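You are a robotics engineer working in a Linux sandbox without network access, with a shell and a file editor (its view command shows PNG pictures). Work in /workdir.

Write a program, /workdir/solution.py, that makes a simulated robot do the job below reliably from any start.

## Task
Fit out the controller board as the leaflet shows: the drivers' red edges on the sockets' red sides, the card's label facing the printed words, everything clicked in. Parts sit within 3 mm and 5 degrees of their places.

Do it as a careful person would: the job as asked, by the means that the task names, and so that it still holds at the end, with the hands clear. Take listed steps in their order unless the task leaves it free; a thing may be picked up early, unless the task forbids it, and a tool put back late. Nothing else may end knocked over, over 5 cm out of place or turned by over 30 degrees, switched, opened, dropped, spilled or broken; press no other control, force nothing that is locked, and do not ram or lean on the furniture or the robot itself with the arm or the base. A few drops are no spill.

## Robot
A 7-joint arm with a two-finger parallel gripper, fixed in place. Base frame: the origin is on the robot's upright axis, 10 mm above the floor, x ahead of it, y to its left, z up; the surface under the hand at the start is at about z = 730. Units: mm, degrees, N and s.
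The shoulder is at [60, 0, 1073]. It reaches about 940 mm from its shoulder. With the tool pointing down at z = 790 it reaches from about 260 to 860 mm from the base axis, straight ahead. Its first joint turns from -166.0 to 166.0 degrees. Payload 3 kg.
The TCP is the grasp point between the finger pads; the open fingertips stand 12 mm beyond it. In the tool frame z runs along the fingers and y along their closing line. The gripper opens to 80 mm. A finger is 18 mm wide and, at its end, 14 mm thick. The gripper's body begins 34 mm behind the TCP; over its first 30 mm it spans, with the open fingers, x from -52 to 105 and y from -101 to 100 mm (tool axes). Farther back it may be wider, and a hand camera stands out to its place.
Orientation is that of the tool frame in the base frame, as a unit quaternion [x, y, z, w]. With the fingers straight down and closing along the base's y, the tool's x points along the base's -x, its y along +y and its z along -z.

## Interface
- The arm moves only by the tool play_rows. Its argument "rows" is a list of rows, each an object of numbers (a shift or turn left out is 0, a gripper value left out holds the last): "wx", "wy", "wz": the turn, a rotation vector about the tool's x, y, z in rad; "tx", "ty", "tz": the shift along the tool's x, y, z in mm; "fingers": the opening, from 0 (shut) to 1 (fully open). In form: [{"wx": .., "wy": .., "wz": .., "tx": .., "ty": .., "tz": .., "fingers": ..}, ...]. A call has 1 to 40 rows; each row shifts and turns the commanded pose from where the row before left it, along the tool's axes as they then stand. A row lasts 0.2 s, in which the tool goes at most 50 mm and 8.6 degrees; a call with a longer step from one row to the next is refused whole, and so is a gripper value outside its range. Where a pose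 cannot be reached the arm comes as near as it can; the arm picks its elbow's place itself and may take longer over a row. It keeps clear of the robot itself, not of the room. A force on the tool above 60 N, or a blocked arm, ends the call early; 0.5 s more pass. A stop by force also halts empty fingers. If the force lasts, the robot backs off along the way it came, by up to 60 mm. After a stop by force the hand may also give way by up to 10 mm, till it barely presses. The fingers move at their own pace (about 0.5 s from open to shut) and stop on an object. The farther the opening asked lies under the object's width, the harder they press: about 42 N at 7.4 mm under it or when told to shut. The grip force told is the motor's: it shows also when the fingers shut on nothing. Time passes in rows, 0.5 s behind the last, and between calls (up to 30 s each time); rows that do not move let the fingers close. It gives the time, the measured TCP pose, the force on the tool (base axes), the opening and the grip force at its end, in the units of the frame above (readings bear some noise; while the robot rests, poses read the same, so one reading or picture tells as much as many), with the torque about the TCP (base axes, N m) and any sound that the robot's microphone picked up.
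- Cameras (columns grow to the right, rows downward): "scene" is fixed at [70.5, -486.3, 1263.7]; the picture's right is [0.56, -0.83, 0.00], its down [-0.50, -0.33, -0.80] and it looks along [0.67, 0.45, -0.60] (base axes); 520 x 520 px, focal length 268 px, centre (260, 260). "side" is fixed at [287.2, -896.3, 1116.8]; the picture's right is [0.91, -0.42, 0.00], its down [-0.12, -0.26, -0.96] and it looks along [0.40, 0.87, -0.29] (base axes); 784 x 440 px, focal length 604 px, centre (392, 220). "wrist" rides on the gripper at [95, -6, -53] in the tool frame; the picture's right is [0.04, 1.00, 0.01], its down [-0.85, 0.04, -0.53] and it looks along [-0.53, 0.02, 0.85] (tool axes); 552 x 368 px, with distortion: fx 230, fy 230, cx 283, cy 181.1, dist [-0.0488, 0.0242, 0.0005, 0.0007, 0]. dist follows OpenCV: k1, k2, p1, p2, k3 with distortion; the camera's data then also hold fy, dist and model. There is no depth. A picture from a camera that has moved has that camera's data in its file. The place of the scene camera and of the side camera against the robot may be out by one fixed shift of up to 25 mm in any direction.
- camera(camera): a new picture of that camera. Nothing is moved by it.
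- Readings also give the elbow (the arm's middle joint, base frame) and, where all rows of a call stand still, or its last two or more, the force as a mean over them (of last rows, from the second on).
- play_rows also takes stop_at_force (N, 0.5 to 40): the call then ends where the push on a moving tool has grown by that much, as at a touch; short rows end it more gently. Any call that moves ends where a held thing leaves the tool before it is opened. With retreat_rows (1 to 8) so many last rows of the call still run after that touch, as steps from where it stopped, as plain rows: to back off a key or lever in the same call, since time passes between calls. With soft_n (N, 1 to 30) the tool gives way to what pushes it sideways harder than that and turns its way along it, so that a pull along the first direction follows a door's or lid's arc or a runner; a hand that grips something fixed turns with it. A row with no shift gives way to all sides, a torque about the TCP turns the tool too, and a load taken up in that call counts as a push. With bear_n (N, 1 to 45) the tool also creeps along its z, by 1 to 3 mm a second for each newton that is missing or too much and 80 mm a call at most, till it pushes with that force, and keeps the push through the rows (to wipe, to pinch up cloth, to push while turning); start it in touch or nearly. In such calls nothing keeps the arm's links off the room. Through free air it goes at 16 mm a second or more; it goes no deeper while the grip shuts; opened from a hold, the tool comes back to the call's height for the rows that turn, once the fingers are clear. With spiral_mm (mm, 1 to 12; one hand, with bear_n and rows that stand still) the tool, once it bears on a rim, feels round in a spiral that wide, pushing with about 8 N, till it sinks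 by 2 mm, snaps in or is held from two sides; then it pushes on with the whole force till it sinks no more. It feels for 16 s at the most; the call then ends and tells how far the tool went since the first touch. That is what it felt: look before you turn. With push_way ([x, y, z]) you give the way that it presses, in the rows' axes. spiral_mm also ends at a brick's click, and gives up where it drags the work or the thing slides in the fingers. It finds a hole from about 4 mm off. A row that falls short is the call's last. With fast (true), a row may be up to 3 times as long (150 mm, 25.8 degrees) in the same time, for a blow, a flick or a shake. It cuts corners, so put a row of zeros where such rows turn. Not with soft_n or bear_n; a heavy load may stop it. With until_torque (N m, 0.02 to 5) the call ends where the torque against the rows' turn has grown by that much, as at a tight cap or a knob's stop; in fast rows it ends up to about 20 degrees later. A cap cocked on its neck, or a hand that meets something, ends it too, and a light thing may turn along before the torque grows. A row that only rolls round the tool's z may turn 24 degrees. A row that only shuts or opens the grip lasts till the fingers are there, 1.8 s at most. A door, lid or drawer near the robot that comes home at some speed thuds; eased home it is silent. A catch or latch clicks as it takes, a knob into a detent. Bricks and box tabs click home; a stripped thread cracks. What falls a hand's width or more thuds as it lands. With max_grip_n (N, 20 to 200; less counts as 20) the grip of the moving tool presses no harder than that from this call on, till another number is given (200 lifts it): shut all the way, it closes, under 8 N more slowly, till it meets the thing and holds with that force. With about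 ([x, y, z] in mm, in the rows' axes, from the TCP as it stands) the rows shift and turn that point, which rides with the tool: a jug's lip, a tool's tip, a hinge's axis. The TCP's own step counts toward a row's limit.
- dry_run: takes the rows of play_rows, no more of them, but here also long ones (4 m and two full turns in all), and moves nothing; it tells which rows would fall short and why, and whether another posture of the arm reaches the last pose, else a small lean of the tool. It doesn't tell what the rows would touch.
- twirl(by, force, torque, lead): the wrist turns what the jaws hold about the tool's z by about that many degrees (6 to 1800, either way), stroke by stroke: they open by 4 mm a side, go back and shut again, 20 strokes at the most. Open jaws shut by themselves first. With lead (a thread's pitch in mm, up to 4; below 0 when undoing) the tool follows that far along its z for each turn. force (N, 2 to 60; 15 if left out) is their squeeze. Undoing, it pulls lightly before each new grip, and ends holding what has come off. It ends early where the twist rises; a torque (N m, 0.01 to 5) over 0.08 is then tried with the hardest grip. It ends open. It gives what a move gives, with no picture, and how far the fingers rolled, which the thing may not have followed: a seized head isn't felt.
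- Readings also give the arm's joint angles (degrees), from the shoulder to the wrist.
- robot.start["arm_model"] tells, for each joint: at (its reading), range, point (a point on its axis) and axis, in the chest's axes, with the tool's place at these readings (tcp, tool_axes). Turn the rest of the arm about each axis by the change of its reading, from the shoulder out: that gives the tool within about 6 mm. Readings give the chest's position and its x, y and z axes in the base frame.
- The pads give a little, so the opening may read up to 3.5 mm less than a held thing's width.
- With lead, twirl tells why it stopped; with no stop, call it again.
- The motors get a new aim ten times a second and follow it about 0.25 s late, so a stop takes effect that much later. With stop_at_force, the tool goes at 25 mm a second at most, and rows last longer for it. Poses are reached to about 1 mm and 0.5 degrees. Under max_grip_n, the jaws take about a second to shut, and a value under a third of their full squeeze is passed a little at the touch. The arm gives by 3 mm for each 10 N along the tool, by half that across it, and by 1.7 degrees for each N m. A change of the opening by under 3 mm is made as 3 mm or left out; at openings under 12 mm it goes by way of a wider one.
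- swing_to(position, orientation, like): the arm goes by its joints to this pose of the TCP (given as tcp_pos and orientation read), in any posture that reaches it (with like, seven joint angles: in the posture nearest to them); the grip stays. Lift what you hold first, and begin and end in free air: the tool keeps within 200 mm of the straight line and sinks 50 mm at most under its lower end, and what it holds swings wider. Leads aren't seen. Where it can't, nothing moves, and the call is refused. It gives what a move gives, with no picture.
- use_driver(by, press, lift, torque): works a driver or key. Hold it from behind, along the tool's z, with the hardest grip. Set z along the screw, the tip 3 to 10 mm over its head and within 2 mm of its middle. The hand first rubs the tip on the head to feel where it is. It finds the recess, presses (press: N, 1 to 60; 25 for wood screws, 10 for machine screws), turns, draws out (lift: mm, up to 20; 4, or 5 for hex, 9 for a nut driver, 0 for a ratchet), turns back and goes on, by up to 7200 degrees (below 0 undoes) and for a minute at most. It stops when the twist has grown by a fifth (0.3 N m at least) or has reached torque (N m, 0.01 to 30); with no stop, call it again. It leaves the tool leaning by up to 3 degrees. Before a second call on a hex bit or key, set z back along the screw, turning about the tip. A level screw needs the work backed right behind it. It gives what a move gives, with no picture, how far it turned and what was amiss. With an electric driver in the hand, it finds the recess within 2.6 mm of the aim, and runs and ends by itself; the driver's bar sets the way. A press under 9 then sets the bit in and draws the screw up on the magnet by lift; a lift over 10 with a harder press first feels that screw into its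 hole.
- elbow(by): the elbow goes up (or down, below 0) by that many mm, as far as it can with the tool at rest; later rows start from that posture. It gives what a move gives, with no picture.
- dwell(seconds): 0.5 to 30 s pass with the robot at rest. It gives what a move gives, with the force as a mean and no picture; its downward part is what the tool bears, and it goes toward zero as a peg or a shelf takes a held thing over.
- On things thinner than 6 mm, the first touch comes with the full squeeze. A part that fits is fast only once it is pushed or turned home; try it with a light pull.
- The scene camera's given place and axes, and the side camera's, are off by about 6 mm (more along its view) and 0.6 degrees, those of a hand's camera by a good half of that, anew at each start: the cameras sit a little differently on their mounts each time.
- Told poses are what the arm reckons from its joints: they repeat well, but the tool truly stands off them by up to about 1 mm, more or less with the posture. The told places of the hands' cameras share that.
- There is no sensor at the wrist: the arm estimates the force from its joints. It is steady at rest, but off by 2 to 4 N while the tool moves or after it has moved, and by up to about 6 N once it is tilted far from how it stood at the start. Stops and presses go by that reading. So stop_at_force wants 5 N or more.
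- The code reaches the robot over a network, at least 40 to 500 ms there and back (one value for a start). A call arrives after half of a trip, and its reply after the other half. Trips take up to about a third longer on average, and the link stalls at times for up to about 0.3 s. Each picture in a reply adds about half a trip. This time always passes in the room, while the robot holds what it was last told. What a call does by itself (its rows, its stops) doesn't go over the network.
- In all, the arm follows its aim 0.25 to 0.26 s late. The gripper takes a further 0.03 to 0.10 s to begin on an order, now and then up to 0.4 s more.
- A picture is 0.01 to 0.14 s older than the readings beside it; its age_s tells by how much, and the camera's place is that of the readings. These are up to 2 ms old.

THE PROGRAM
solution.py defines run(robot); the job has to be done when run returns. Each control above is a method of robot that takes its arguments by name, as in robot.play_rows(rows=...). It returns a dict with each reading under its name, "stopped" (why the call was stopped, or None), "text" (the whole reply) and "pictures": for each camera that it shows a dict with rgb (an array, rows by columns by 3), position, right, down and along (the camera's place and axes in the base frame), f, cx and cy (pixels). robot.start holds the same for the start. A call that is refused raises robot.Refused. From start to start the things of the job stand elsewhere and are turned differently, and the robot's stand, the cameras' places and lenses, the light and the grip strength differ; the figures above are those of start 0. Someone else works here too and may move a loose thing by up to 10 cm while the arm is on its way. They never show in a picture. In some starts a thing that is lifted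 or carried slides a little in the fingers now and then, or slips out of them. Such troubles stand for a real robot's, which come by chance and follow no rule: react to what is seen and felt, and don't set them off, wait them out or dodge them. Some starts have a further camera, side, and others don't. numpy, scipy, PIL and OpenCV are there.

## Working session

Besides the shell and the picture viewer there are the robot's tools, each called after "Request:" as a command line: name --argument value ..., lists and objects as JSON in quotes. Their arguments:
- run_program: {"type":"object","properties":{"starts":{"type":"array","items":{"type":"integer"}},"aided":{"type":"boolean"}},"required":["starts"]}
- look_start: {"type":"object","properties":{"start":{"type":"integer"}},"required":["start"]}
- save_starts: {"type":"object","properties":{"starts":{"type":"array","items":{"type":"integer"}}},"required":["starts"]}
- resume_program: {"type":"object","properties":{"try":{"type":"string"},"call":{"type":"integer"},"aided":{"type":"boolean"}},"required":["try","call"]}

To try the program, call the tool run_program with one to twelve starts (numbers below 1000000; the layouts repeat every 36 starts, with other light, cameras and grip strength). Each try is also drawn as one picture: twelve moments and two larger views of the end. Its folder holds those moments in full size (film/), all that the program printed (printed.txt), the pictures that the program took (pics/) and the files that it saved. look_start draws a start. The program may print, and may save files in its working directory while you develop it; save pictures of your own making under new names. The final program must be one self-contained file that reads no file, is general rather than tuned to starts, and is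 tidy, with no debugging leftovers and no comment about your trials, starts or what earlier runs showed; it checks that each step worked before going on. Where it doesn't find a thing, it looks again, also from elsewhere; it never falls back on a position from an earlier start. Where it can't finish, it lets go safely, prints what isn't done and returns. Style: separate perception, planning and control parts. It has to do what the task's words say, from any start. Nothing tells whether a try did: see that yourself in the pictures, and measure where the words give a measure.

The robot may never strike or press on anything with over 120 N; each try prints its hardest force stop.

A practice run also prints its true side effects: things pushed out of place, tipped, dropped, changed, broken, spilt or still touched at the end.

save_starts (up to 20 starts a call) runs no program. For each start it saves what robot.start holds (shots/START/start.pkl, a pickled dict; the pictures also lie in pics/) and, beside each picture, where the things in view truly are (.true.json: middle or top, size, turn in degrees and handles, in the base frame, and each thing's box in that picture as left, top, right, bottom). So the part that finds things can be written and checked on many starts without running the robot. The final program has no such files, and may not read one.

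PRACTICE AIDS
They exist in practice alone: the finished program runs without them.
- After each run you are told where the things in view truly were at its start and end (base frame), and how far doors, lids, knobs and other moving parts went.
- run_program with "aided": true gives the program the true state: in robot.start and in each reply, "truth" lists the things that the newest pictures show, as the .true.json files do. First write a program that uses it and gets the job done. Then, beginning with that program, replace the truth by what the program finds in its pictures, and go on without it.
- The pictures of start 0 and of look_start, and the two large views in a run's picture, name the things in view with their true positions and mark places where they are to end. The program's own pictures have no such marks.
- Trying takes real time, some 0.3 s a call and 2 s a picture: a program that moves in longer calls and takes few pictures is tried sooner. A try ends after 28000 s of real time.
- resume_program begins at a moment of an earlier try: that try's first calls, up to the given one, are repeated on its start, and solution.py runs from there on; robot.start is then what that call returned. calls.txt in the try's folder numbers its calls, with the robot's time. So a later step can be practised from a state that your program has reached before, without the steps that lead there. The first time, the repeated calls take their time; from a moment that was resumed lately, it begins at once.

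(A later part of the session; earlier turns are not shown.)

```bash
cd /workdir; cat src/50_plan.py
```

```text
BODY = box_points([box((40, 200), (-45, -34)), box((62, 204), (-100, -45)), box((24, 60), (-75, -47), -40),
                   box((56, 30), (-80, -58), 48), box((20, 36), (-80, -50), 86), box((7, 36), (-85, -58), 99.5),
                   box((7, 36), (-90, -66), 106.5)], 7)
WRIST = np.array([(58 * np.cos(a), 58 * np.sin(a), z) for a in np.arange(0, 6.2, 0.35) for z in range(-260, -100, 25)])
HAND_OUTLINE = np.vstack([BODY[::3], WRIST, box_points([box((18, 110), (-34, 12))], 18)])


class Terrain:
    """The height of everything known, on a 1 mm grid in the kit's frame."""
    HALF = np.array([720, 540])

    def __init__(self, world, *but):
        self.frame = inverse(world.kit.pose)
        self.heights = np.full(2 * self.HALF[::-1] + 1, world.table - world.kit.pose[2, 3], np.float32)
        blocks = np.vstack([apply(self.frame @ thing.pose, corners(thing.shape.boxes)) for thing in world.known(*but)])
        for block in sorted(blocks, key=lambda points: points[:, 2].max()):
            outline = cv2.convexHull(np.int32(np.rint(4 * (block[:, :2] + self.HALF))))
            cv2.fillConvexPoly(self.heights, outline, float(block[:, 2].max()), shift=2)
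        self.widened = {0: self.heights}

    def sink(self, poses, points, margin):
        """For each pose, how far it must rise to get the points above everything within the margin."""
        if margin not in self.widened:
            brush = cv2.getStructuringElement(cv2.MORPH_ELLIPSE, (2 * margin + 1,) * 2)
            self.widened[margin] = cv2.dilate(self.heights, brush)
        T = np.float32(self.frame @ poses)
        q = T[..., :3, :3] @ np.float32(points).T + T[..., :3, 3:]
        x, y = (np.clip(q[..., k, :] + (half + 0.5), 0, 2 * half).astype(np.int32) for k, half in enumerate(self.HALF.tolist()))
        return (self.widened[margin][y, x] - q[..., 2, :]).max(-1)

    def flight(self, poses, load):
        """For each pose, how far it must rise to pass well over everything, also over parts not yet seen."""
        points = np.vstack([HAND_OUTLINE, load])
        T = self.frame @ poses
        lowest = (T[..., 2, :3] @ points.T).min(-1) + T[..., 2, 3]
        return np.maximum(self.sink(poses, points, 22) + 10, 42 - lowest)


@functools.lru_cache(maxsize=64)
def pad_points(width, opening, margin):
    """The room that the fingers sweep between two openings."""
    shut, wide = finger_boxes(min(width + 2 * margin + 1.5, opening)), finger_boxes(opening)
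    swept = np.stack([np.minimum(shut[:, 0], wide[:, 0]), np.maximum(shut[:, 1], wide[:, 1])], 1)
    points = box_points(swept, 2.5 + margin / 2)
    return points[box_distance(points + 0.5 * EZ, swept) > -0.1]


def grip_choices(part, scale):
    """Where the pads may close on a part: the axis, the block and a penalty."""
    boxes, whole = part.shape.boxes, np.array([part.shape.corners.min(0), part.shape.corners.max(0)])
    if part.kind == "driver":
        board, sink = scale * box((15.2, 20.3), (-2.5, 1.6)), scale * box((9, 14), (3, 14.5))
        return [(1, board, 0), (0, board, 0), (1, sink, 0.2), (0, sink, 0.2), (2, scale * box((9, 14), (-8.5, 14.5)), 0.55)]
    if part.kind == "fuse":
        body = scale * box((19, 4.6), (3, 12.3))
        return [(0, body, 0), (1, body, 0), (2, whole, 0.4)]
    if part.kind == "card":
        top = scale * box((24, 2.1), (16, 32))
        return [(0, top, 0.05), (1, top, 0), (2, whole, 0.1)]
    return [(0, boxes[0], 0), (1, boxes[0], 0)] + ([(2, whole, 0.3)] if part.kind == "plug" else [])


def seating_hold(part, scale):
    """The part's pose in the tool frame while it is pushed home, and its width between the pads."""
    height, width = {"driver": (1.6 * scale + 13.6, 14), "fuse": (14, 5), "card": (20.5 * scale + 12, 2.1),
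                     "plug": (15, 12.6), "fan": (13.8, 40)}[part.kind]
    return inverse(hand((0, 0, height), 180)), width * scale


def tilt_for(hold, face):
    """The hand's tilt that brings a face of the held part down, and by how much that face then still leans."""
    x, y, z = hold[:3, :3] @ face
    return np.degrees(np.arctan2(x, z)), np.degrees(np.arcsin(min(abs(y), 1)))


NO_LOAD = np.zeros((0, 3))
Grasp = collections.namedtuple("Grasp", "merit tool opening width hold bite skew", defaults=[0])
Place = collections.namedtuple("Place", "tool entry")
Leg = collections.namedtuple("Leg", "poses posture")


class Router:
    """Works out ways for the hand and its load over a terrain."""

    def __init__(self, kinematics, terrain, load):
        self.kinematics, self.terrain, self.load = kinematics, terrain, load

    def rise(self, poses):
        return np.maximum(self.terrain.flight(poses, self.load), 0)

    def lines(self, A, B, hub):
        """Chains of poses from A to B, straight or by way of a hub; the lowest first."""
        found = []
        drawn_in = [pose((turn(EZ, heading(hub) - heading(T[:3, 3])) @ T)[:3, :3], hub) for T in (A, B)]
        for vias in ([], drawn_in, [hand(hub, hand_yaw(T)) for T in drawn_in]):
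            stops = [A, *vias, B]
            poses = np.array([A] + [T for pair in zip(stops, stops[1:]) for T in between(*pair, 35)])
            heights = poses[:, 2, 3] + self.rise(poses)
            poses[:, 2, 3] = np.minimum(np.maximum.accumulate(heights), np.maximum.accumulate(heights[::-1])[::-1])
            if self.kinematics.stretch(poses).max() < 0.995:
                found.append((heights.max() + 60 * len(vias), [A, poses[0], *poses, poses[-1], B]))
        return [stops for _, stops in sorted(found, key=lambda line: line[0])]

    def clear(self, joints):
        return joints is not None and self.terrain.sink(np.eye(4), self.kinematics.forearm(joints), 5) < 12

    def may_swing(self, start, end):
        """Whether the hand and the forearm stay clear while the joints go from one posture to another."""
        if start is None or end is None:
            return False
        postures = np.linspace(start, end, 16)
        poses = np.array([self.kinematics.forward(joints)[0] for joints in postures])
        return self.rise(poses).max() < 4 and all(map(self.clear, postures))

    def by_rows(self, joints, stops):
        """The legs along a chain of poses, cut where a drifted posture can be set right. None if the arm can't follow."""
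        kinematics, legs, poses = self.kinematics, [], []
        for T in (T for pair in zip(stops, stops[1:]) for T in between(*pair)):
            joints = kinematics.follow(joints, T)
            if not self.clear(joints):
                return None
            poses.append(T)
            for lift in (0, 30, 80) if abs(joints[2]) > 38 or joints[5] < 10 or kinematics.room(joints) < 14 else ():
                drifted, fresh = kinematics.follow(joints, raised(T, lift)), kinematics.posture(raised(T, lift))
                if drifted is None or fresh is None or np.abs(fresh - drifted).max() < 18 or self.rise(T) > 1:
                    break
                if self.may_swing(drifted, fresh):
                    legs.append(Leg([*poses, raised(T, lift)], fresh))
                    joints, poses = fresh, [T]
                    break
        lower = kinematics.follow(joints, raised(stops[-1], -25))
        return [*legs, Leg(poses, None)] if self.clear(lower) and kinematics.room(lower) > 6 else None

    def by_joints(self, joints, A, B, lift_a, lift_b):
        """The legs of a way up from A, by the joints to above B and down, or None."""
        over_a, over_b = raised(A, self.rise(A) + lift_a), raised(B, self.rise(B) + lift_b)
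        start = self.kinematics.follow(joints, over_a) if gap(A, over_a)[0] > 1 else joints
        end = self.kinematics.posture(over_b)
        if not self.may_swing(start, end) or not self.clear(self.kinematics.follow(end, B)):
            return None
        postures = np.linspace(start, end, 2 + int(np.abs(end - start).max() / 50))[1:]
        return [Leg([over_a], None), *(Leg([], posture) for posture in postures), Leg([over_b, B], None)]


class Planner:
    """Chooses views, grasps, places and routes that keep the hand clear and in reach."""
    SETTLES = {"driver": 15, "plug": 3, "fuse": 3, "card": 3, "fan": 12}
    TILTS = (-56, -52, -48, -42, -33, -24, -16, -8, 0, 8, 16, 26, 33, 37)

    def __init__(self, kinematics, world):
        self.kinematics, self.world = kinematics, world
        self.bench, self.failed = self.list_bench(), []

    def failures(self, tools):
        """For each tool pose, how many grasps like it have failed since the last one that worked."""
        count = np.zeros(tools.shape[:-2])
        for T in self.failed:
            alike = np.abs((tools * T)[..., :3, :3].sum(-2)).min(-1) > np.cos(np.radians(12))
            count += alike & (np.linalg.norm((tools - T)[..., :3, 3], axis=-1) < 20)
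        return count

    def reaches(self, T, terrain=None):
        """Whether the arm reaches a pose with its forearm clear of the table, or of all the terrain."""
        joints = self.kinematics.posture(T)
        if joints is None:
            return False
        forearm = self.kinematics.forearm(joints)
        return terrain.sink(np.eye(4), forearm, 5) < 0 if terrain else forearm[:, 2].min() > self.world.table

    def list_bench(self):
        """Spots on the table before the kit, each with a yaw at which the hand can tip both ways; the easiest first."""
        kit, places = self.world.kit.pose, []
        for x, y, side in itertools.product(range(-280, 281, 40), (-160, -200), (90, -90, 60, -60, 120, -120)):
            spot = apply(kit, (x, y, self.world.table - kit[2, 3]))
            yaw = heading(kit[:3, 1]) + side
            if all(self.reaches(hand(spot + 15 * EZ, yaw, tilt)) for tilt in (-55, 38)):
                strain = (max(520 - np.hypot(*spot[:2]), 0) / 35 + abs(abs(wrap(yaw - heading(spot))) - 90) / 30
                          + abs(x) / 300 + (side < 0) + (y > -200) / 2 + (abs(side) != 90))
                places.append((strain, spot, yaw))
        return [place[1:] for place in sorted(places, key=lambda place: place[0])]

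    def route(self, joints, A, B, load=NO_LOAD):
        """The legs of a way from A up, over everything and down to B, or None."""
        router = Router(self.kinematics, Terrain(self.world), load)
        hub = apply(self.world.kit.pose, (0, -90, 70))
        by_rows = (router.by_rows(joints, stops) for stops in router.lines(A, B, hub))
        by_joints = (router.by_joints(joints, A, B, *lifts) for lifts in sorted(itertools.product((0, 40, 90, 150), repeat=2), key=sum))
        return next(filter(None, itertools.chain(by_rows, by_joints)), None)

    def viewpoints(self, point, yaw, size=0.0, load=NO_LOAD):
        """Pairs of tool poses that show a point from aslant and outside the hand's shadow, those near a yaw first."""
        terrain, options = Terrain(self.world), []
        for change, lean in itertools.product(range(-165, 181, 15), (0, 12, 24) if np.hypot(*point[:2]) > 800 else (0,)):
            middle = shift(point) @ turn(np.cross(point, EZ), lean) @ hand((55 + size) * EZ, yaw + change)
            poses = np.array([middle @ shift(size - 62, side, 0) for side in (-48, 48)])
            poses = raised(poses, max(terrain.flight(poses, load).max(), 0))
            stretch = self.kinematics.stretch(poses)
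            strain = 1500 * max(stretch.max() - 0.96, 0) + 500 * max(0.47 - stretch.min(), 0)
            options.append((poses[0, 2, 3] + 0.35 * abs(change) + 2 * lean + strain, poses))
        for _, poses in sorted(options, key=lambda option: option[0]):
            if all(self.reaches(T, terrain) and self.reaches(raised(T, 25)) for T in poses):
                yield list(poses)

    def overlook(self, eye, bracket, yaw):
        """A tool pose with the camera at or near a point, looking down, or None."""
        terrain, front = Terrain(self.world), heading(self.world.kit.pose[:3, 1])
        yaws = sorted((front, front + 180), key=lambda option: abs(hand_yaw(hand(eye, option)) - yaw)) + [heading(eye) + 175]
        for nearer, option in itertools.product((0, 40, 80, 120), yaws):
            T = eye_at(eye - nearer * unit(eye * [1, 1, 0]), option, -20, bracket)
            if terrain.flight(T, NO_LOAD) < 0 and self.reaches(raised(T, 15), terrain):
                return T
        return None

    def grasps(self, part, terrain, skew=0):
        """All ways to take a part as it lies, the best first. With a skew, the closing fingers turn it by that much."""
        found, cloud = [], box_points(part.shape.boxes, max(2, part.shape.radius / 12))
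        for axis, block, penalty in grip_choices(part, self.world.scale):
            way, centre, width = part.pose[:3, axis], apply(part.pose, block.mean(0)), block[1, axis] - block[0, axis]
            lean = 90 - angle(way, EZ)
            if abs(lean) > 42:
                continue
            roll, across = np.clip(lean, -14, 14) * (abs(lean) > 6), unit(np.cross(way, EZ))
            penalty += 0.012 * abs(lean - roll) + 0.008 * abs(roll) + 0.04 * np.sqrt(abs(skew))
            frame = shift(centre) @ turn(EZ, skew)
            gripped = frame @ turn(across, roll - lean) @ shift(-centre) @ part.pose
            hands = [hand((0, 0, 0), heading(way) + side, tilt) @ shift(0, 0, -5) for side in (90, -90) for tilt in self.TILTS]
            tools = np.vstack([frame @ shift(slide * across) @ turn(across, roll) @ hands for slide in range(-10, 11, 2)])
            faces, _, cell = list(face_grid(block, 0.9, False))[2 * axis]
            wider = cloud[np.abs(cloud[:, axis] - block[:, axis].mean()) > width / 2 + 0.8]
            enclosed = apply(part.pose, corners(block) if part.kind == "fan" else cloud)
            span = 2 * np.abs((enclosed - centre) @ gripped[:3, axis]).max()
            body = np.maximum(terrain.sink(tools, np.vstack([BODY, WRIST]), 5) + 1.5, 0)
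            for margin, play, cramped in ((4, 13, 0), (2, 9, 0.1), (0, 5, 0.3)):
                lifted = tools.copy()
                lifted[:, 2, 3] += np.maximum(body, terrain.sink(tools, pad_points(width, span + play, margin), margin) + 0.6)
                into = np.linalg.inv(lifted) @ gripped
                bite = np.clip(pad_depth(into, faces) / 2.5, 0, 1).sum(1) / min(len(faces), 45 / cell)
                bite *= (pad_depth(into, wider) < -0.7).all(1) & (self.kinematics.stretch(lifted) < 0.985)
                off = np.linalg.norm((into @ np.r_[block.mean(0), 1])[:, :3] - 5 * EZ, axis=1)
                merit = (np.sqrt(np.minimum(bite, 1)) - 0.02 * off - 0.25 * (1 + lifted[:, 2, 2])
                         - penalty - cramped - 0.25 * self.failures(lifted))
                found += [Grasp(merit[i], lifted[i], span + play, width, into[i], bite[i], skew)
                          for i in np.flatnonzero(bite > 0.005)]
        return sorted(found, key=lambda grasp: -grasp.merit)

    def seating_grasp(self, part, at, seat, terrain):
        """The grasp from which an upright part goes straight into its seat, or None."""
        hold, width = seating_hold(part, self.world.scale)
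        if angle(at[:3, 2], EZ) > 14:
            return None
        for (margin, play), hand_way, part_way in itertools.product(((2, 11), (0, 6)), (np.eye(4), HALF_TURN), part.ways):
            tool = at @ part_way @ inverse(hold @ hand_way)
            if (self.fits(tool, width, width + play, margin, terrain) < 0 and self.failures(tool) < 3 and self.reaches(tool, terrain)
                    and self.reaches(raised(tool, 70)) and self.reaches(self.world.home(seat) @ inverse(hold @ hand_way))):
                return Grasp(1, tool, width + play, width, hold @ hand_way, 1)
        return None

    def may_seat(self, part, grasp):
        """Whether a part still sits in the fingers well enough to be pushed home."""
        now, planned = inverse(grasp.hold), inverse(seating_hold(part, self.world.scale)[0])
        return gap(now, planned)[0] < 4.5 and angle(now[:3, 2], planned[:3, 2]) < 7

    @staticmethod
    def fits(tool, width, opening, margin, terrain):
        """How far the hand must rise from a pose to have room to open; below 0 it has."""
        return max(terrain.sink(tool, pad_points(width, opening, margin), margin) + 0.3,
                   terrain.sink(tool, np.vstack([BODY, WRIST]), 5) + 1.2)

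    def on_bench(self, part, grasp, tilt, aligned, drop, terrain, places):
        """The places on the bench at which the hand can let a part go with a tilt, dropping it by drop at most."""
        for spot, yaw in places:
            tool = hand((0, 0, 0), 0, tilt)
            tool = turn(EZ, yaw - aligned * heading((tool @ grasp.hold)[:3, 2])) @ tool
            held = apply(tool @ grasp.hold, part.shape.corners)
            tool = shift(*(spot - held.mean(0))[:2], spot[2] - held[:, 2].min() + 0.3) @ tool
            lift = max(self.fits(tool, grasp.width, grasp.width + 14, 2, terrain), 0)
            room = part.kind == "fan" or max(terrain.sink(hand(spot + 18 * EZ, yaw, lean), BODY, 5) for lean in (-52, 34)) < 0
            if (lift <= drop and room and terrain.sink(tool @ grasp.hold, part.shape.skin.points, 22) < 0
                    and self.reaches(tool, terrain)):
                yield Place(raised(tool, lift), 0)

    def stand_place(self, part, grasp, seat, terrain):
        """Where the held part can be left upright, ready for its seating grasp, or None."""
        upright, lean = tilt_for(grasp.hold, -EZ)
        settles = self.SETTLES[part.kind]
        if lean > settles or not -62 - settles < upright < 46 + settles:
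            return None
        if part.kind in ("fuse", "card"):
            free = [stand for stand in self.world.stands(part.kind) if terrain.sink(raised(stand, 11), part.shape.skin.points, 0) < 0]
            tools = [stand @ way @ inverse(grasp.hold) for stand in free for way in (np.eye(4), HALF_TURN)]
            lifts = [max(self.fits(tool, grasp.width, grasp.width + 10, 2, terrain), 0.5) for tool in tools]
            entry = self.world.scale * (6.4 if part.kind == "fuse" else 9.8)
            places = (Place(raised(tool, lift), entry - lift) for tool, lift in zip(tools, lifts)
                      if lift < 2 and self.reaches(tool, terrain) and self.reaches(raised(tool, 60)))
        else:
            tilts = [upright - np.sign(upright) * min(left, abs(upright)) for left in np.linspace(0, settles, 4)]
            tilts = [tilt for tilt in tilts if floor_gap(part, grasp, tilt) < 0.5][:1]
            places = (place for tilt in tilts for place in self.on_bench(part, grasp, tilt, False, 0.6, terrain, self.bench))
        return next((place for place in places if self.seating_grasp(part, stood(place, grasp), seat, terrain)), None)

    def lay_place(self, part, grasp, terrain, sideways, places):
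        """Where the held part can be laid on the bench; sideways, it lies ready to be stood up. Or None."""
        faces = [face for face in part.shape.rests if abs(face[2]) < 0.35 or not sideways]
        tilt, lean = min((tilt_for(grasp.hold, face) for face in faces), key=lambda found: abs(found[0]) + 3 * found[1])
        left = abs(tilt - np.clip(tilt, -50, 33))
        if sideways and max(left, lean) > 20:
            return None
        aligned = abs((hand((0, 0, 0), 0, tilt) @ grasp.hold)[2, 2]) < 0.6
        return next(self.on_bench(part, grasp, np.clip(tilt, -50, 33), aligned, 3 if sideways else 12, terrain, places), None)

    def plan(self, part, seat, *ignored):
        """The next grasp that brings a part nearer to its seat, and what it is for: seat, stand, lay or shift."""
        terrain = Terrain(self.world, part, *ignored)
        grasp = self.seating_grasp(part, part.pose, seat, terrain) if seat else None
        if grasp:
            return grasp, "seat"
        plans = []
        for skew in (0, 15, -15, 30, -30, 45, -45):
            plans += itertools.islice(self.uses(part, seat, terrain, skew), 1)
            if any(purpose == "stand" or grasp.merit > -0.1 for grasp, purpose in plans):
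                break
        return max(plans, key=lambda plan: plan[0].merit, default=(None, None))

    def uses(self, part, seat, terrain, skew):
        """Grasps in reach after which the part can be put down, each with its purpose; the most useful first."""
        grasps = self.grasps(part, terrain, skew)
        for purpose in ("clear",) if not seat else ("shift",) if skew else ("stand", "lay", "shift"):
            fit = [grasp for grasp in grasps if purpose != "stand" or self.may_stand(part, grasp)]
            if purpose == "lay":
                fit = [grasp for grasp in fit if grasp.merit > grasps[0].merit - 0.3 and part.kind != "fan"]
            for grasp in fit[:150]:
                if (self.reaches(grasp.tool, terrain) and self.reaches(raised(grasp.tool, 60))
                        and self.place(part, grasp, seat, purpose, terrain)):
                    yield grasp, purpose

    def may_stand(self, part, grasp):
        """Whether a grasp is sure enough to stand the part up, and the hand can tip that far."""
        upright, lean = tilt_for(grasp.hold, -EZ)
        settles = self.SETTLES[part.kind]
        if lean > settles or not (abs(upright) < 30 or part.resting and grasp.opening > grasp.width + 8):
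            return False
        if part.kind in ("fuse", "card"):
            return -56 < upright < 44 and (part.kind == "card" or grasp.bite > 0.05)
        return floor_gap(part, grasp, upright - np.sign(upright) * min(settles, abs(upright))) < 0.5 and grasp.bite > 0.3

    def place(self, part, grasp, seat, purpose, terrain):
        if purpose == "stand":
            return self.stand_place(part, grasp, seat, terrain)
        places = sorted(self.bench, key=lambda place: -np.linalg.norm(place[0] - self.bench[0][0])) if purpose == "clear" else self.bench
        return self.lay_place(part, grasp, terrain, purpose == "lay", places)

    def hindrance(self, part, seat, *purposes):
        """A loose part that has to go before a grasp for one of the purposes can be had, or None."""
        def works(ignored):
            return self.plan(part, seat, *ignored)[1] in purposes

        in_the_way = sorted(self.world.loose(part), key=lambda other: (other.kind != "card", -np.linalg.norm(other.middle - part.middle)))
        if not works(in_the_way):
            return None
        for other in list(in_the_way):
            if works(set(in_the_way) - {other}):
                in_the_way.remove(other)
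        return next((other for other in reversed(in_the_way) if self.plan(other, None)[0]), None)

    def shun(self, point):
        """Put the bench's places near a point last."""
        self.bench.sort(key=lambda place: np.linalg.norm(place[0] - point) < 70)

    def bare_spot(self):
        """A tool pose with the fingertips on a free part of the bench, or None."""
        terrain = Terrain(self.world)
        tools = (hand(spot + 12 * EZ, yaw) for spot, yaw in self.bench)
        return next((tool for tool in tools if terrain.sink(tool, HAND_OUTLINE, 22) < 1), None)


def pad_depth(into, points):
    """How far inside the pads' outline points lie, for many poses in the tool frame."""
    q = into[:, :3, :3] @ points.T + into[:, :3, 3:]
    return np.minimum(9 - np.abs(q[:, 0]), 8 - np.abs(q[:, 2] - 4))


def floor_gap(part, grasp, tilt):
    """How far above a level floor a held part still is when the tilted hand is as low as it may go."""
    up = np.array([-np.sin(np.radians(tilt)), 0, -np.cos(np.radians(tilt))])
    lowest = min((BODY @ up).min() - 1.2, (corners(box((18, 0), (-4, 12))) @ up).min() - 0.3)
    return (apply(grasp.hold, part.shape.corners) @ up).min() - lowest


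def from_floor(part, grasp):
    """Whether a part is so flat that the fingertips had better touch the floor beside it."""
    heights = apply(part.pose, part.shape.corners)[:, 2]
    tips, body = (apply(grasp.tool, points)[..., 2].min() for points in (corners(finger_boxes(grasp.opening)), BODY))
    return np.ptp(heights) < 7 and tips < heights.min() + 1.2 and body > tips + 3


def stood(place, grasp):
    """The pose of a part once it has settled upright."""
    T = place.tool @ grasp.hold
    return shift(T[:3, 3]) @ lay(-EZ, T)
```

```bash
cd /workdir; cat src/30_parts.py
```

```text
# ======================================================================================
# Perception: colours and parts
# ======================================================================================

# Hue with its half width, then the ranges of saturation and of brightness against the wood.
SHADES = {
    "red": (3, 14, 0.4, 1, 0, 9), "orange": (21.5, 11.5, 0.52, 1, 0, 9), "yellow": (48, 8, 0.52, 1, 0, 9),
    "gold": (40, 12, 0.35, 1, 0, 9), "blue": (220, 12, 0.45, 1, 0, 9), "navy": (252, 34, 0.2, 1, 0, 0.9),
    "teal": (183, 15, 0.32, 1, 0.45, 9), "pcb": (140, 25, 0.25, 1, 0, 0.8), "white": (0, 180, 0, 0.16, 0.5, 9),
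    "steel": (0, 180, 0, 0.18, 0.28, 9), "grey": (0, 180, 0, 0.15, 0.15, 1.1), "black": (0, 180, 0, 0.3, 0, 0.42),
    "label": (0, 180, 0, 0.2, 0.3, 9),
}


def within(value, low, high, softness):
    return np.exp(-0.5 * (np.maximum(np.maximum(low - value, value - high), 0) / softness) ** 2)


class Palette:
    """The colours of the bare surfaces as this camera shows them under this light."""

    def __init__(self, views, kit, scale):
        def colour(xs, ys, z):
            points = apply(kit, scale * np.array(list(itertools.product(xs, ys, [z]))))
            rgb = np.vstack([view.rgb[view.pixel(view.project(points[view.sees(points)]))] for view in views]) + 1
            return np.median(rgb / rgb.mean(1, keepdims=True), axis=0) * np.median(rgb.mean(1))

        grey = colour(range(-100, 101, 10), (-62, 62), 4.9)
        self.balance = np.float32(grey.mean() / grey * [0.99, 0.99, 1.02])
        floors = {"wood": colour(range(-280, 281, 10), (-78, 120), 0), "mat": colour(range(-150, 50, 10), (-130, -170), -9),
                  "table": colour(range(-340, -100, 10), (150, 180), -9), "pcb": colour(range(-80, 81, 5), (-15, 3), 9.4)}
        self.floors = {name: self.hsv(rgb[None, None])[:, 0, 0] for name, rgb in floors.items()}

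    def hsv(self, rgb):
        return np.moveaxis(cv2.cvtColor(np.float32(rgb) * self.balance, cv2.COLOR_RGB2HSV), -1, 0)


class Evidence:
    """For each pixel of a view: how well a material fits it, against what is known to lie there."""

    def __init__(self, view, world, known, cell):
        self.hue, self.saturation, value = world.palette.hsv(view.rgb)
        self.noise = 2 / (value + 5)
        fits = {name: self.tinted(hue, 0, 0.8 * saturation, 1.12 * saturation)
                for name, (hue, saturation, _) in world.palette.floors.items()}
        fits["wood"] *= view.cover(world.kit.pose, world.kit.shape.boxes[:1], 4)
        fits["pcb"] *= view.cover(world.board.pose, world.board.shape.boxes[:1], 4)
        albedo = np.array([floor[2] for floor in world.palette.floors.values()])[np.argmax(list(fits.values()), 0)]
        light = np.where(view.clear, value / albedo, np.median(value / albedo))
        light = cv2.medianBlur(np.uint8(np.clip(128 * light, 4, 255)), 2 * int(22 / cell) + 1) / np.float32(128)
        self.brightness = value / (light * world.palette.floors["wood"][2])
        fits["table"] *= ~view.cover(world.kit.pose, world.kit.shape.boxes[:1], -2)
        self.floor = np.max([fit * within(value / (light * world.palette.floors[name][2]), 0.6, 1.5, 0.1)
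                             for name, fit in fits.items()], 0)
        self.open, self.taken, self.cache = view.clear.copy(), np.zeros_like(value), {}
        for thing in known:
            for material in set(thing.shape.materials) - {"wood", "pcb"}:
                mask = view.cover(thing.pose, thing.shape.boxes[[m == material for m in thing.shape.materials]], 1.0)
                if material is None:
                    self.open &= ~mask
                elif mask.any():
                    self.taken = np.maximum(self.taken, mask * self.fit(material))

    def tinted(self, hue, spread, pale, full):
        apart = np.radians(np.maximum(np.abs(wrap(self.hue - np.float32(hue))) - spread, 0))
        return (within(self.saturation * np.cos(apart), pale, full, 0.04 + self.noise)
                * within(self.saturation * np.sin(apart), 0, 0, 0.03 + self.noise))

    def fit(self, material):
        if material not in self.cache:
            *tint, dark, bright = SHADES[material]
            fit = self.tinted(*tint) * within(self.brightness, dark, bright, 0.08)
            self.cache[material] = np.maximum(fit, 0.55 * self.fit("black")) if material == "navy" else fit
        return self.cache[material]

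    def strange(self):
        return self.open * (1 - np.maximum(self.floor, self.taken))

    def of(self, material):
        """From -1, the bare floor, to 1, this material and nothing known."""
        fit, explained = self.fit(material), np.maximum(self.floor, self.taken)
        vote = (fit - explained - 0.4 * (1 - fit) * (1 - explained)) * (1 - 0.6 * self.taken) * self.open
        return np.float32(0.15 + 0.3 * vote if material == "gold" else vote) * self.open


class PoseScore:
    """How well a shape at many poses near a point covers its colours in some views."""

    def __init__(self, views, world, known, shape, point):
        self.shape, self.point, self.cell = shape, point, max(0.55, shape.radius / 70)
        near = [(thing.pose, thing.boxes_near(point, shape.radius + 35)) for thing in known]
        self.near = [(T, boxes) for T, boxes in near if len(boxes)]
        self.cuts = [view.cut_out(point, shape.radius + 20, self.cell) for view in views]
        self.evidence = [Evidence(cut, world, known, self.cell) for cut in self.cuts]
        self.sharp = [[evidence.of(material) for material in shape.skin.materials] for evidence in self.evidence]
        self.blur(0.5)

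    def blur(self, pixels):
        self.maps = [np.array([cv2.GaussianBlur(image, (0, 0), pixels) for image in images]) for images in self.sharp]

    def __call__(self, rots, middles, unhidden=itertools.repeat(True)):
        """The area that fits less the area that does not, and the whole area shown, for each pose."""
        skin, score, area = self.shape.skin, 0, 0
        points = np.float32(skin.points - self.shape.middle).T
        for cut, maps, free in zip(self.cuts, self.maps, unhidden):
            sight, size = cut.eye - middles, maps.shape[1]
            side = np.float32(unit(np.einsum("ni,nij->nj", sight, rots)))
            weight = np.maximum(side @ skin.areas.T, 0) * skin.shows[(side @ skin.SIDES.T).argmax(1)] * free
            q = (np.float32(cut.pose[:3, :3].T @ rots).reshape(-1, 3) @ points).reshape(len(rots), 3, -1)
            q -= np.float32(sight @ cut.pose[:3, :3])[..., None]
            uv = np.clip(q[:, :2] * (np.float32(cut.focal[0]) / q[:, 2:]) + size / 2, 0, size - 1).astype(np.int32)
            votes = maps.ravel()[(np.int32(skin.material) * size + uv[:, 1]) * size + uv[:, 0]]
            nearness = ((cut.eye - self.point) ** 2).sum() / (sight ** 2).sum(1) / len(self.cuts)
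            score, area = score + nearness * (weight * votes).sum(1), area + nearness * weight.sum(1)
        return score, area

    def unhidden(self, T):
        """For each view, the patches of the skin that no known thing hides."""
        points = apply(T, self.shape.skin.points)
        return [~hidden(points, cut.eye, self.near, 1.2) for cut in self.cuts]

    def at(self, T):
        score, area = self(T[None, :3, :3], apply(T, self.shape.middle)[None], self.unhidden(T))
        return score[0], max(area[0], 30)

    def pattern(self, T):
        """How alike the pattern of colours on the shape's skin is to the drawing's, from -1 to 1."""
        skin, sums = self.shape.skin, np.zeros(3)
        drawn = hues([COLOURS[material] for material in skin.materials])[skin.material] * [1, 1, 4]
        for cut, free in zip(self.cuts, self.unhidden(T)):
            side, pixel = unit(apply(inverse(T), cut.eye) - self.shape.middle), cut.pixel(cut.project(apply(T, skin.points)))
            weight = np.maximum(skin.areas @ side, 0) * skin.shows[(skin.SIDES @ side).argmax()] * cut.clear[pixel] * free + 1e-9
            a, b = (tones - np.average(tones, 0, weight) for tones in (drawn, hues(cut.rgb[pixel]) * [1, 1, 4]))
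            sums += [weight @ product.sum(1) for product in (a * b, a * a + 0.01, b * b + 0.01)]
        return sums[0] / np.sqrt(sums[1] * sums[2])

    def spill(self, T, colour):
        """How much of a colour shows just outside the shape's outline."""
        rings = [cut.cover(T, self.shape.boxes, 5) & ~cut.cover(T, self.shape.boxes, 1.5) for cut in self.cuts]
        k = self.shape.skin.materials.index(colour)
        return sum((maps[k][ring] > 0.5).sum() for maps, ring in zip(self.sharp, rings)) / (np.sum(rings) + 1)

    def climb(self, rots, middles, stages):
        """Random steps uphill from many poses, fewer and finer stage by stage. Gives poses, the best first."""
        dice = np.random.default_rng(0)
        for keep, tries, mm, degrees, blur, rounds in stages:
            self.blur(blur)
            scores = np.concatenate([self(rots[i:i + 400], middles[i:i + 400])[0] for i in range(0, len(rots), 400)])
            best = distinct(rots, middles, scores, keep)
            rots, middles = rots[best], middles[best]
            for _ in range(rounds):
                steps = dice.normal(size=(len(rots), tries, 6)) * dice.uniform(0, 1, (len(rots), tries, 2)).repeat(3, -1)
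                steps[:, 0] = 0
                turned = Rotation.from_rotvec(np.radians(degrees) * steps[..., 3:].reshape(-1, 3)).as_matrix()
                rots = turned @ rots.repeat(tries, 0)
                middles = (middles[:, None] + mm * steps[..., :3]).reshape(-1, 3)
                best = self(rots, middles)[0].reshape(-1, tries).argmax(1) + np.arange(0, len(rots), tries)
                rots, middles = rots[best], middles[best]
        best = distinct(rots, middles, self(rots, middles)[0], len(rots))
        return [pose(rots[i], middles[i] - rots[i] @ self.shape.middle) for i in best]


def distinct(rots, middles, scores, count):
    """Indices of the best poses that are not alike."""
    left, chosen = np.argsort(-scores), []
    while len(left) and len(chosen) < count:
        chosen.append(left[0])
        alike = (rots[left] * rots[left[0]]).sum((1, 2)) > 1 + 2 * np.cos(np.radians(22))
        left = left[~(alike & (np.linalg.norm(middles[left] - middles[left[0]], axis=1) < 5))]
    return chosen


ALL_TURNS = Rotation.random(1500, random_state=0).as_matrix()
CLIMB = ((70, 10, 2.0, 14, 2.5, 3), (24, 16, 1.3, 9, 1.5, 4), (6, 40, 0.7, 5, 0.7, 5))


def lay(face, T=np.eye(4)):
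    """T's orientation after the least turn that brings a face's outward normal straight down."""
    normal = T[:3, :3] @ face
    axis = np.cross(normal, -EZ)
    return turn(axis if np.linalg.norm(axis) > 1e-6 else EX, angle(normal, -EZ)) @ pose(T[:3, :3])


def rested(shape, T, face, floor):
    """The shape lying on a face on a level floor, its middle where it is at T."""
    flat = lay(face, T)
    at = apply(T, shape.middle) - apply(flat, shape.middle)
    return shift(*at[:2], floor - apply(flat, shape.corners)[:, 2].min()) @ flat


def first_guesses(part, point, levels):
    """Turns and middles: the part turned any way with its main colour at the point, and resting near the point."""
    shape = part.shape
    key = shape.skin.points[shape.skin.material == shape.skin.materials.index(part.colour)].mean(0)
    rots, middles = list(ALL_TURNS), list(point + ALL_TURNS @ (shape.middle - key))
    for face, yaw in itertools.product(shape.rests, range(0, 360, 20)):
        rot = (turn(EZ, yaw) @ lay(face))[:3, :3]
        height = ((shape.corners - shape.middle) @ face).max()
        for x, y, level in itertools.product((-5, 0, 5), (-5, 0, 5), levels):
            rots.append(rot)
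            middles.append((point[0] + x, point[1] + y, level + height))
    return np.array(rots), np.array(middles)


Sighting = collections.namedtuple("Sighting", "merit pose resting colour pattern edges")


class Finder:
    """Fits a part to some views of the place round a point."""

    def __init__(self, views, world, part, point):
        self.views, self.world, self.part, self.point, self.shape = views, world, part, point, part.shape
        self.score = PoseScore(views, world, world.known(part), part.shape, point)

    def search(self):
        """The likeliest of all poses."""
        levels = self.world.levels(self.part)
        poses = self.score.climb(*first_guesses(self.part, self.point, levels), CLIMB)
        best, area = self.score.at(poses[0])
        guesses = [(T, True) for T in self.world.slots(self.part) if np.linalg.norm(apply(T, self.shape.middle) - self.point) < 15]
        for T in (T for T in poses if self.score.at(T)[0] > best - 0.2 * area):
            guesses.append((T, False))
            low = apply(T, self.shape.corners)[:, 2].min()
            for face, floor, way in itertools.product(self.shape.rests, levels, (np.eye(4), HALF_TURN)):
                if angle(T[:3, :3] @ face, -EZ) < 32 and abs(low - floor) < 7:
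                    middle = apply(T, self.shape.middle)
                    flat = rested(self.shape, shift(middle) @ way @ shift(-middle) @ T, face, floor)
                    new = not any(resting and np.less(gap(flat @ twin, U), (1.2, 8)).all() for U, resting in guesses for twin in self.part.ways)
                    if new and (way is not HALF_TURN or self.score.at(flat)[0] > best - 0.4 * area):
                        guesses.append((flat, True))
        return max((self.refine(T, resting, area) for T, resting in guesses), key=lambda sighting: sighting.merit)

    def refine(self, T, resting, area=None, loyalty=0.0):
        """Fit the edges from a pose and rate the result. The other way round is taken if it fits better by loyalty."""
        score, area = self.score, area or self.score.at(T)[1]
        sigma = (2, 2, 0.15, 0.2, 0.2, 6) if resting else (2, 2, 2, 8, 8, 6)
        for reaches in ((4, 3), (2.5, 2, 1.5)):
            if len(self.part.ways) == 1:
                T = max(T, T @ HALF_TURN, key=lambda U: score.at(U)[0] / area + 0.5 * score.pattern(U) + loyalty * (U is T))
            T, edges = fit_edges(self.views, self.shape, T, reaches, sigma, others=score.near)
        hull = apply(T, np.vstack([self.shape.corners, self.shape.skin.points]))
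        air = min([hull[:, 2].min() - self.world.table] + [box_distance(apply(inverse(U), hull), boxes).min() for U, boxes in score.near])
        slotted = angle(T[:3, 2], EZ) < 20 and any(gap(T, slot)[0] < 7 for slot in self.world.slots(self.part))
        adrift = -3 if slotted else np.clip(abs(air) - 0.8, 0, 6)
        colour, pattern = score.at(T)[0] / area, score.pattern(T)
        merit = colour + 0.5 * pattern + edges + 0.1 * resting - 0.07 * adrift - 1.5 * score.spill(T, self.part.colour)
        return Sighting(merit, T, resting, colour, pattern, edges)


def find_hold(views, world, part, hold):
    """How a part sits in the fingers, from views taken while holding it: as before, unless a slide fits clearly better."""
    middle = apply(hold, part.shape.middle)
    slides = floor_grid((4, 10), 1).reshape(-1, 3)[:, [0, 2, 1]] + 5 * EZ
    merits = -0.015 * np.linalg.norm(slides * [3, 0, 0.7], axis=1)
    for view in views:
        score = PoseScore([view], world, world.known(part), part.shape, apply(view.tool, middle + 4 * EZ))
        rots = np.tile((view.tool @ hold)[:3, :3], (len(slides), 1, 1))
        merits += score(rots, apply(view.tool, middle + slides))[0] / max(score.at(view.tool @ hold)[1], 80) / len(views)

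    def rating(k):
        in_hand = [view.in_tool_frame() for view in views]
        return merits[k] + fit_edges(in_hand, part.shape, shift(slides[k]) @ hold, (2.5, 2, 1.5), (0.2, 0.2, 0.2, 0.3, 0.6, 0.3))[1]

    best, still = merits.argmax(), np.abs(slides).sum(1).argmin()
    slid = np.linalg.norm(slides[best]) > 1.5 and rating(best) > rating(still) + 0.05
    return shift(slides[best]) @ hold if slid else hold
```

```bash
cd /workdir; cat src/35_world.py src/40_arm_model.py
```

```text
def find_leaflet(views, kit, table):
    """The pose of the leaflet behind the kit: where its eight pictures show as dark patches."""
    cell = 7
    sheet = floor_grid((210, 120), cell) + [0, 130, 0]
    template = np.float32(np.any([(np.abs(sheet[..., :2] - (x, y)) < (w / 2, h / 2)).all(-1)
                                  for x, y, w, h in LEAFLET_PICTURES], 0))
    template -= template.mean()
    strip = floor_grid((650, 120), cell) + [0, 130, 0]
    inks = []
    for view in views:
        grey = view.rgb.mean(-1) + 5
        paper = cv2.morphologyEx(grey, cv2.MORPH_CLOSE, np.ones((61, 61), np.uint8))
        inks.append(np.float32((np.clip(1 - grey / paper, 0, 0.3) - 0.12) * view.clear))
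    best = (-np.inf, None)
    for y, yaw in itertools.product(range(125, 330, 5), range(-21, 22, 2)):
        foot = kit @ shift(100, y, table - kit[2, 3]) @ turn(EZ, yaw)
        points = apply(foot @ turn(EX, LEAFLET_SLOPE), strip)
        likeness = cv2.matchTemplate(sum(view.sample(view.project(points), ink) for view, ink in zip(views, inks)),
                                     template, cv2.TM_CCORR)[0]
        if likeness.max() > best[0]:
            best = (likeness.max(), foot @ shift(cell * (likeness.argmax() - len(likeness) // 2), 0, 0))
    return best[1]


def best_views(views, point, count):
    """Near views of a point from different sides."""
    left, chosen = [view for view in views if view.sees(point + 12 * sphere_points(8)).mean() > 0.7], []
    while left and len(chosen) < count:
        chosen.append(max(left, key=lambda view: min([35] + [angle(view.eye - point, other.eye - point) for other in chosen])
                          / np.linalg.norm(view.eye - point) ** 2))
        left.remove(chosen[-1])
    return chosen


class World:
    """What is known of the things on the table."""

    def __init__(self, views, kit, scale):
        self.scale, self.table = scale, kit[2, 3] - 9 * scale
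        self.palette = Palette(views, kit, scale)
        self.kit, self.board = Thing(Shape(draw_kit(), scale, 2.5), kit), Thing(Shape(draw_controller(), scale, 2.0), kit)
        self.leaflet, self.heaps = Thing(Shape(draw_leaflet(), 1.0, 50), find_leaflet(views[:2], kit, self.table)), None
        self.parts, self.seats = list_kit(scale)
        for seat in self.seats[:len(DRIVER_SOCKETS)]:
            seat.home = seat.home @ turn(EZ, 90 + 90 * red_side(views, self, seat))

    def known(self, *but):
        things = (self.kit, self.board, self.leaflet, self.heaps, *self.parts)
        return [thing for thing in things if thing and thing.pose is not None and thing not in but]

    def loose(self, *but):
        return [part for part in self.parts if part.pose is not None and not part.seated and part not in but]

    def levels(self, part):
        """Heights at which a part's foot may rest: on the table, on the wood, in or on its holder."""
        return [self.table + self.scale * z for z in (0, 9, *{"fan": [18.7], "fuse": [10.5]}.get(part.kind, []))]

    def stands(self, kind):
        """Poses of a part in the kit's holders for its kind."""
        return [self.kit.pose @ shift(self.scale * np.array(at)) for at in {"fuse": FUSE_STANDS, "card": [CARD_STAND]}.get(kind, [])]

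    def home(self, seat):
        return self.board.pose @ seat.home

    def slots(self, part):
        """Poses of a part in the holders and the free seats that take it."""
        return self.stands(part.kind) + [self.home(seat) for seat in self.seats if seat.shape is part.shape and not seat.part]

    def beyond(self, thing, point):
        """How far a point lies outside the ground plan of the kit or the controller; below 0 it lies inside."""
        local, (low, high) = apply(inverse(thing.pose), point), thing.shape.boxes[0]
        return np.maximum(low - local, local - high)[:2].max()

    def move_kit(self, T):
        """Slide the kit over the table to the place and heading of T, with the parts on it."""
        T = shift(*T[:2, 3], self.kit.pose[2, 3]) @ turn(EZ, heading(T[:3, 0]))
        for part in self.parts:
            if part.pose is not None and self.beyond(self.kit, part.middle) < 0:
                part.pose = T @ inverse(self.kit.pose) @ part.pose
        self.kit.pose = self.board.pose = T

    def follow(self, views, point):
        """Follow a slide of the kit, with all that lies on it, by its edges round a point. Tells whether they show."""
        parts = [(part.pose, part.shape.boxes) for part in self.parts if part.pose is not None]
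        near, far = (self.board, self.kit) if self.beyond(self.board, point) < 10 else (self.kit, self.board)
        for leeway in (8, 24):
            slide, score = find_slide(views, (near, far), point, leeway, parts)
            T, share = fit_edges(views, near.shape, slide @ near.pose, (2.5, 1.5), (1, 1, 0.01, 0.001, 0.001, 0.3),
                                 others=[(slide @ far.pose, far.shape.boxes), *parts])
            self.last = score, share
            if score > 0.06 and share > 0.35:
                self.move_kit(T)
                return True
        return False


class Survey:
    """Where, seen from many views, colours show that nothing known accounts for."""
    GRID = 4

    def __init__(self, views, world, colours, around=None, half=(600, 330)):
        self.views, self.world = views, world
        self.floor = floor_grid(half, self.GRID) + (0 if around is None else apply(inverse(world.kit.pose), around) * [1, 1, 0])
        self.points = apply(world.kit.pose, self.floor + np.arange(-6, 37, 6)[:, None, None, None] * EZ)
        self.layers, self.pixels, self.weights = [], [], []
        for view in views:
            evidence = Evidence(view, world, world.known(), (view.eye[2] - world.table) / view.focal[0])
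            layers = {colour: np.maximum(evidence.of(colour), 0) ** 2 for colour in colours} | {None: evidence.strange()}
            self.layers.append({key: cv2.GaussianBlur(np.uint8(255 * layer), (0, 0), 2)[::2, ::2].copy() for key, layer in layers.items()})
            shown = evidence.open[::2, ::2]
            pixels = [np.ravel_multi_index(np.array(view.pixel(view.project(level))) // 2, shown.shape) for level in self.points]
            self.pixels.append(np.array(pixels, np.min_scalar_type(shown.size)))
            self.weights.append(np.float16([1e4 / ((level - view.eye) ** 2).sum(-1) for level in self.points]) * shown.flat[self.pixels[-1]])

    def votes(self, colour):
        votes, total = np.float32(0), np.float32(0.05)
        for layers, pixels, weight in zip(self.layers, self.pixels, map(np.float32, self.weights)):
            votes, total = votes + weight * layers[colour].ravel()[pixels], total + weight
        return votes / (255 * total)

    def strike_out(self, thing):
        for view, layers in zip(self.views, self.layers) if thing.pose is not None else ():
            mask = view.cover(thing.pose, thing.shape.boxes, 7)[::2, ::2]
            for layer in layers.values():
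                layer[mask] = 0

    def places(self, part, count):
        """The points where a part's colour shows most."""
        votes = self.votes(part.colour)
        flat = votes.max(0)
        labels, _ = ndimage.label(flat > 0.3)
        too_large = (np.bincount(labels.ravel())[labels] > 16 * (part.shape.radius / self.GRID) ** 2) & (labels > 0)
        flat = ndimage.gaussian_filter(flat * ~ndimage.binary_dilation(too_large, iterations=2), 11 if part.kind == "fan" else 0.7)
        peaks = sorted(map(tuple, np.argwhere((flat == ndimage.maximum_filter(flat, 7)) & (flat > 0.015))), key=lambda at: -flat[at])
        points = (self.points[3 if part.kind == "fan" else votes[:, row, column].argmax(), row, column] for row, column in peaks)
        return list(itertools.islice((point for point in points if len(best_views(self.views, point, 2)) > 1), count))

    def sight(self, part, count):
        """The best fit of a part at the places where its colour shows most, or None."""
        sightings = []
        for point in self.places(part, count):
            sightings.append(Finder(best_views(self.views, point, 4), self.world, part, point).search())
            if sightings[-1].merit > LEAST_MERIT[part.kind] + 0.2:
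                break
        return max(sightings, key=lambda sighting: sighting.merit, default=None)

    def heaps(self):
        """Large unknown things, such as a cloth, as steps that rise toward their middle."""
        labels, _ = ndimage.label(ndimage.binary_opening(self.votes(None)[0] > 0.6, iterations=2))
        large = ndimage.binary_fill_holes((labels > 0) & (np.bincount(labels.ravel())[labels] * self.GRID ** 2 > 2500))
        inside, blocks = ndimage.distance_transform_edt(ndimage.binary_dilation(large, iterations=2)) * self.GRID, []
        for (depth, height), row in itertools.product(((0, 30), (14, 60), (30, 90)), range(0, len(inside), 3)):
            for (run,) in ndimage.find_objects(ndimage.label(inside[row] > depth)[0]):
                low, high = self.floor[row, run.start], self.floor[row, run.stop - 1]
                blocks.append((None, np.array([low - [2, 6, 9], high + [2, 6, height - 9]])))
        return Thing(Shape((blocks, []), 1.0), self.world.kit.pose) if blocks else Thing(None)


SEARCH_ORDER = ("teal", "blue", "orange", "navy", "red", "yellow")
LEAST_MERIT = {"driver": 0.95, "fuse": 1.05, "card": 0.9, "plug": 1.2, "fan": 1.0}


def red_side(views, world, seat):
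    """-1 or 1: the side of a driver's socket, along the controller's x, that is red."""
    def redness(side):
        points = apply(world.board.pose, seat.home[:3, 3] + world.scale * np.array([(side * 3, y, -2.5) for y in (-6, 0, 6)]))
        return np.mean(np.concatenate([hues(view.rgb[view.pixel(view.project(points[view.sees(points)]))])[:, 0] for view in views]))

    return max((-1, 1), key=redness)


def colour_misses(views, world, part):
    """Whether the views show bare floor where a part is thought to be."""
    views = [view for view in views if view.sees(part.middle + 15 * sphere_points(8)).all() and np.linalg.norm(view.eye - part.middle) < 300]
    if not views:
        return False
    score, area = PoseScore(views, world, world.known(part), part.shape, part.middle).at(part.pose)
    return score < -0.55 * area


# ======================================================================================
# Planning: the arm's reach and the hand's ways
# ======================================================================================

DOWN = pose(np.diag([-1.0, 1.0, -1.0]))


def hand(at, yaw, tilt=0.0):
    """The tool pointing down, turned by yaw; a tilt above 0 lowers its camera side."""
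    return shift(at) @ turn(EZ, yaw) @ DOWN @ turn(EY, -tilt)


def eye_at(eye, yaw, tilt, bracket):
    """The tool pose that has the camera, which sits at bracket in the tool frame, at a point."""
    return hand(eye, yaw, tilt) @ shift(-bracket)


def raised(T, by):
    return shift(0, 0, by) @ T


def hand_yaw(T):
    """The tool's yaw, counted the way round that the last joint allows."""
    middle = heading(T[:3, 3]) + 45
    return middle + wrap(heading(T[:3, 1]) - 90 - middle)


def between(A, B, step=40.0, degrees=8.0):
    """Poses on the straight way from A to B, without A."""
    yaw_a, yaw_b = hand_yaw(A), hand_yaw(B)
    lean_a, lean_b = (turn(EZ, -yaw_a) @ A)[:3, :3], (turn(EZ, -yaw_b) @ B)[:3, :3]
    lean, way = rotvec(lean_a.T @ lean_b), B[:3, 3] - A[:3, 3]
    swing = np.linalg.norm(np.degrees(lean_a @ lean) + EZ * (yaw_b - yaw_a))
    count = max(1, int(np.ceil(max(np.linalg.norm(way) / step, swing / degrees))))
    return [pose(turn(EZ, yaw_a + f * (yaw_b - yaw_a))[:3, :3] @ lean_a @ cv2.Rodrigues(f * lean)[0], A[:3, 3] + f * way)
            for f in np.arange(1, count + 1) / count]


class Kinematics:
    def __init__(self, start):
        model = start["arm_model"]
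        chest = pose(np.transpose(start["chest axes"]), start["chest position"])
        self.rest, self.limits = np.array(model["at"], float), np.array(model["range"], float)
        self.points, self.axes = apply(chest, model["point"]), unit(model["axis"]) @ chest[:3, :3].T
        self.tool = chest @ pose(Rotation.from_matrix(np.transpose(model["tool_axes"])).as_matrix(), model["tcp"])

    def forward(self, joints):
        """The tool's pose, and a point on each joint's axis with that axis."""
        rot, at = np.eye(3), np.zeros(3)
        points, axes = [], []
        for point, axis, change in zip(self.points, self.axes, np.radians(joints - self.rest)):
            points.append(rot @ point + at)
            axes.append(rot @ axis)
            rot = rot @ cv2.Rodrigues(axis * change)[0]
            at = points[-1] - rot @ point
        return pose(rot, at) @ self.tool, np.array(points), np.array(axes)

    def forearm(self, joints):
        """Points that enclose the forearm with room to spare; its end bulges to one side."""
        _, points, axes = self.forward(joints)
        centres = points[5] + np.dot([(0, 0), (0, 70), (120, 0), (120, 55), (240, 0)], [unit(points[3] - points[5]), axes[5]])
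        return (centres[:, None] + 80 * sphere_points(60)).reshape(-1, 3)

    def room(self, joints):
        """How far the joints are from their ends at least."""
        return min((joints - self.limits[:, 0]).min(), (self.limits[:, 1] - joints).min())

    def stretch(self, T):
        """The least distance of the wrist from the shoulder for a tool pose, as a share of the arm's length."""
        way = T[..., :3, 3] - 207 * T[..., :3, 2] - self.points[1]
        along = (way * T[..., :3, 2]).sum(-1)
        return np.hypot(along, np.sqrt(np.maximum((way ** 2).sum(-1) - along ** 2, 0)) - 88) / 719

    def shortfall(self, joints, T):
        """What is missing to a tool pose, and how each joint moves the tool; 300 mm count as one radian."""
        now, points, axes = self.forward(joints)
        error = np.r_[(T[:3, 3] - now[:3, 3]) / 300, cv2.Rodrigues(T[:3, :3] @ now[:3, :3].T)[0][:, 0]]
        return error, np.c_[np.cross(axes, now[:3, 3] - points) / 300, axes].T

    def checked(self, joints, T, room):
        return joints if self.room(joints) > room and np.less(gap(self.forward(joints)[0], T), (1.5, 0.5)).all() else None

    def posture(self, T):
        """Joint angles for a tool pose with the elbow up and room to the joints' limits, or None."""
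        if self.stretch(T) > 0.985:
            return None
        way = heading(T[:3, 3] - 207 * T[:3, 2] - self.points[0])
        joints = np.array([way, 25, 0, 105, 0, 50, way - hand_yaw(T)])
        pull = np.array([0, 0, 3e-3, 0, 2e-4, 0, 0])
        for ease in (1,) * 9 + (0.1, 0.01, 0.0, 0.0):
            error, slopes = self.shortfall(joints, T)
            step = np.linalg.solve(slopes.T @ slopes + np.diag(ease * (pull + 0.005) + 1e-5),
                                   slopes.T @ error - ease * pull * np.radians(joints))
            joints = joints + np.degrees(step) * min(1, 0.6 / (np.abs(step).max() + 1e-9))
        return self.checked(joints, T, 8)

    def follow(self, joints, T):
        """The joint angles that a row to a pose close by leads to, or None if it would fall short."""
        free = np.ones(len(joints), bool)
        for _ in range(5):
            error, slopes = self.shortfall(joints, T)
            slopes = slopes * free
            wanted = joints + np.degrees(slopes.T @ np.linalg.solve(slopes @ slopes.T + 5e-4 * np.eye(6), error))
            joints = np.clip(wanted, *(self.limits + [3, -3]).T)
            free &= joints == wanted
        return self.checked(joints, T, 0)
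```

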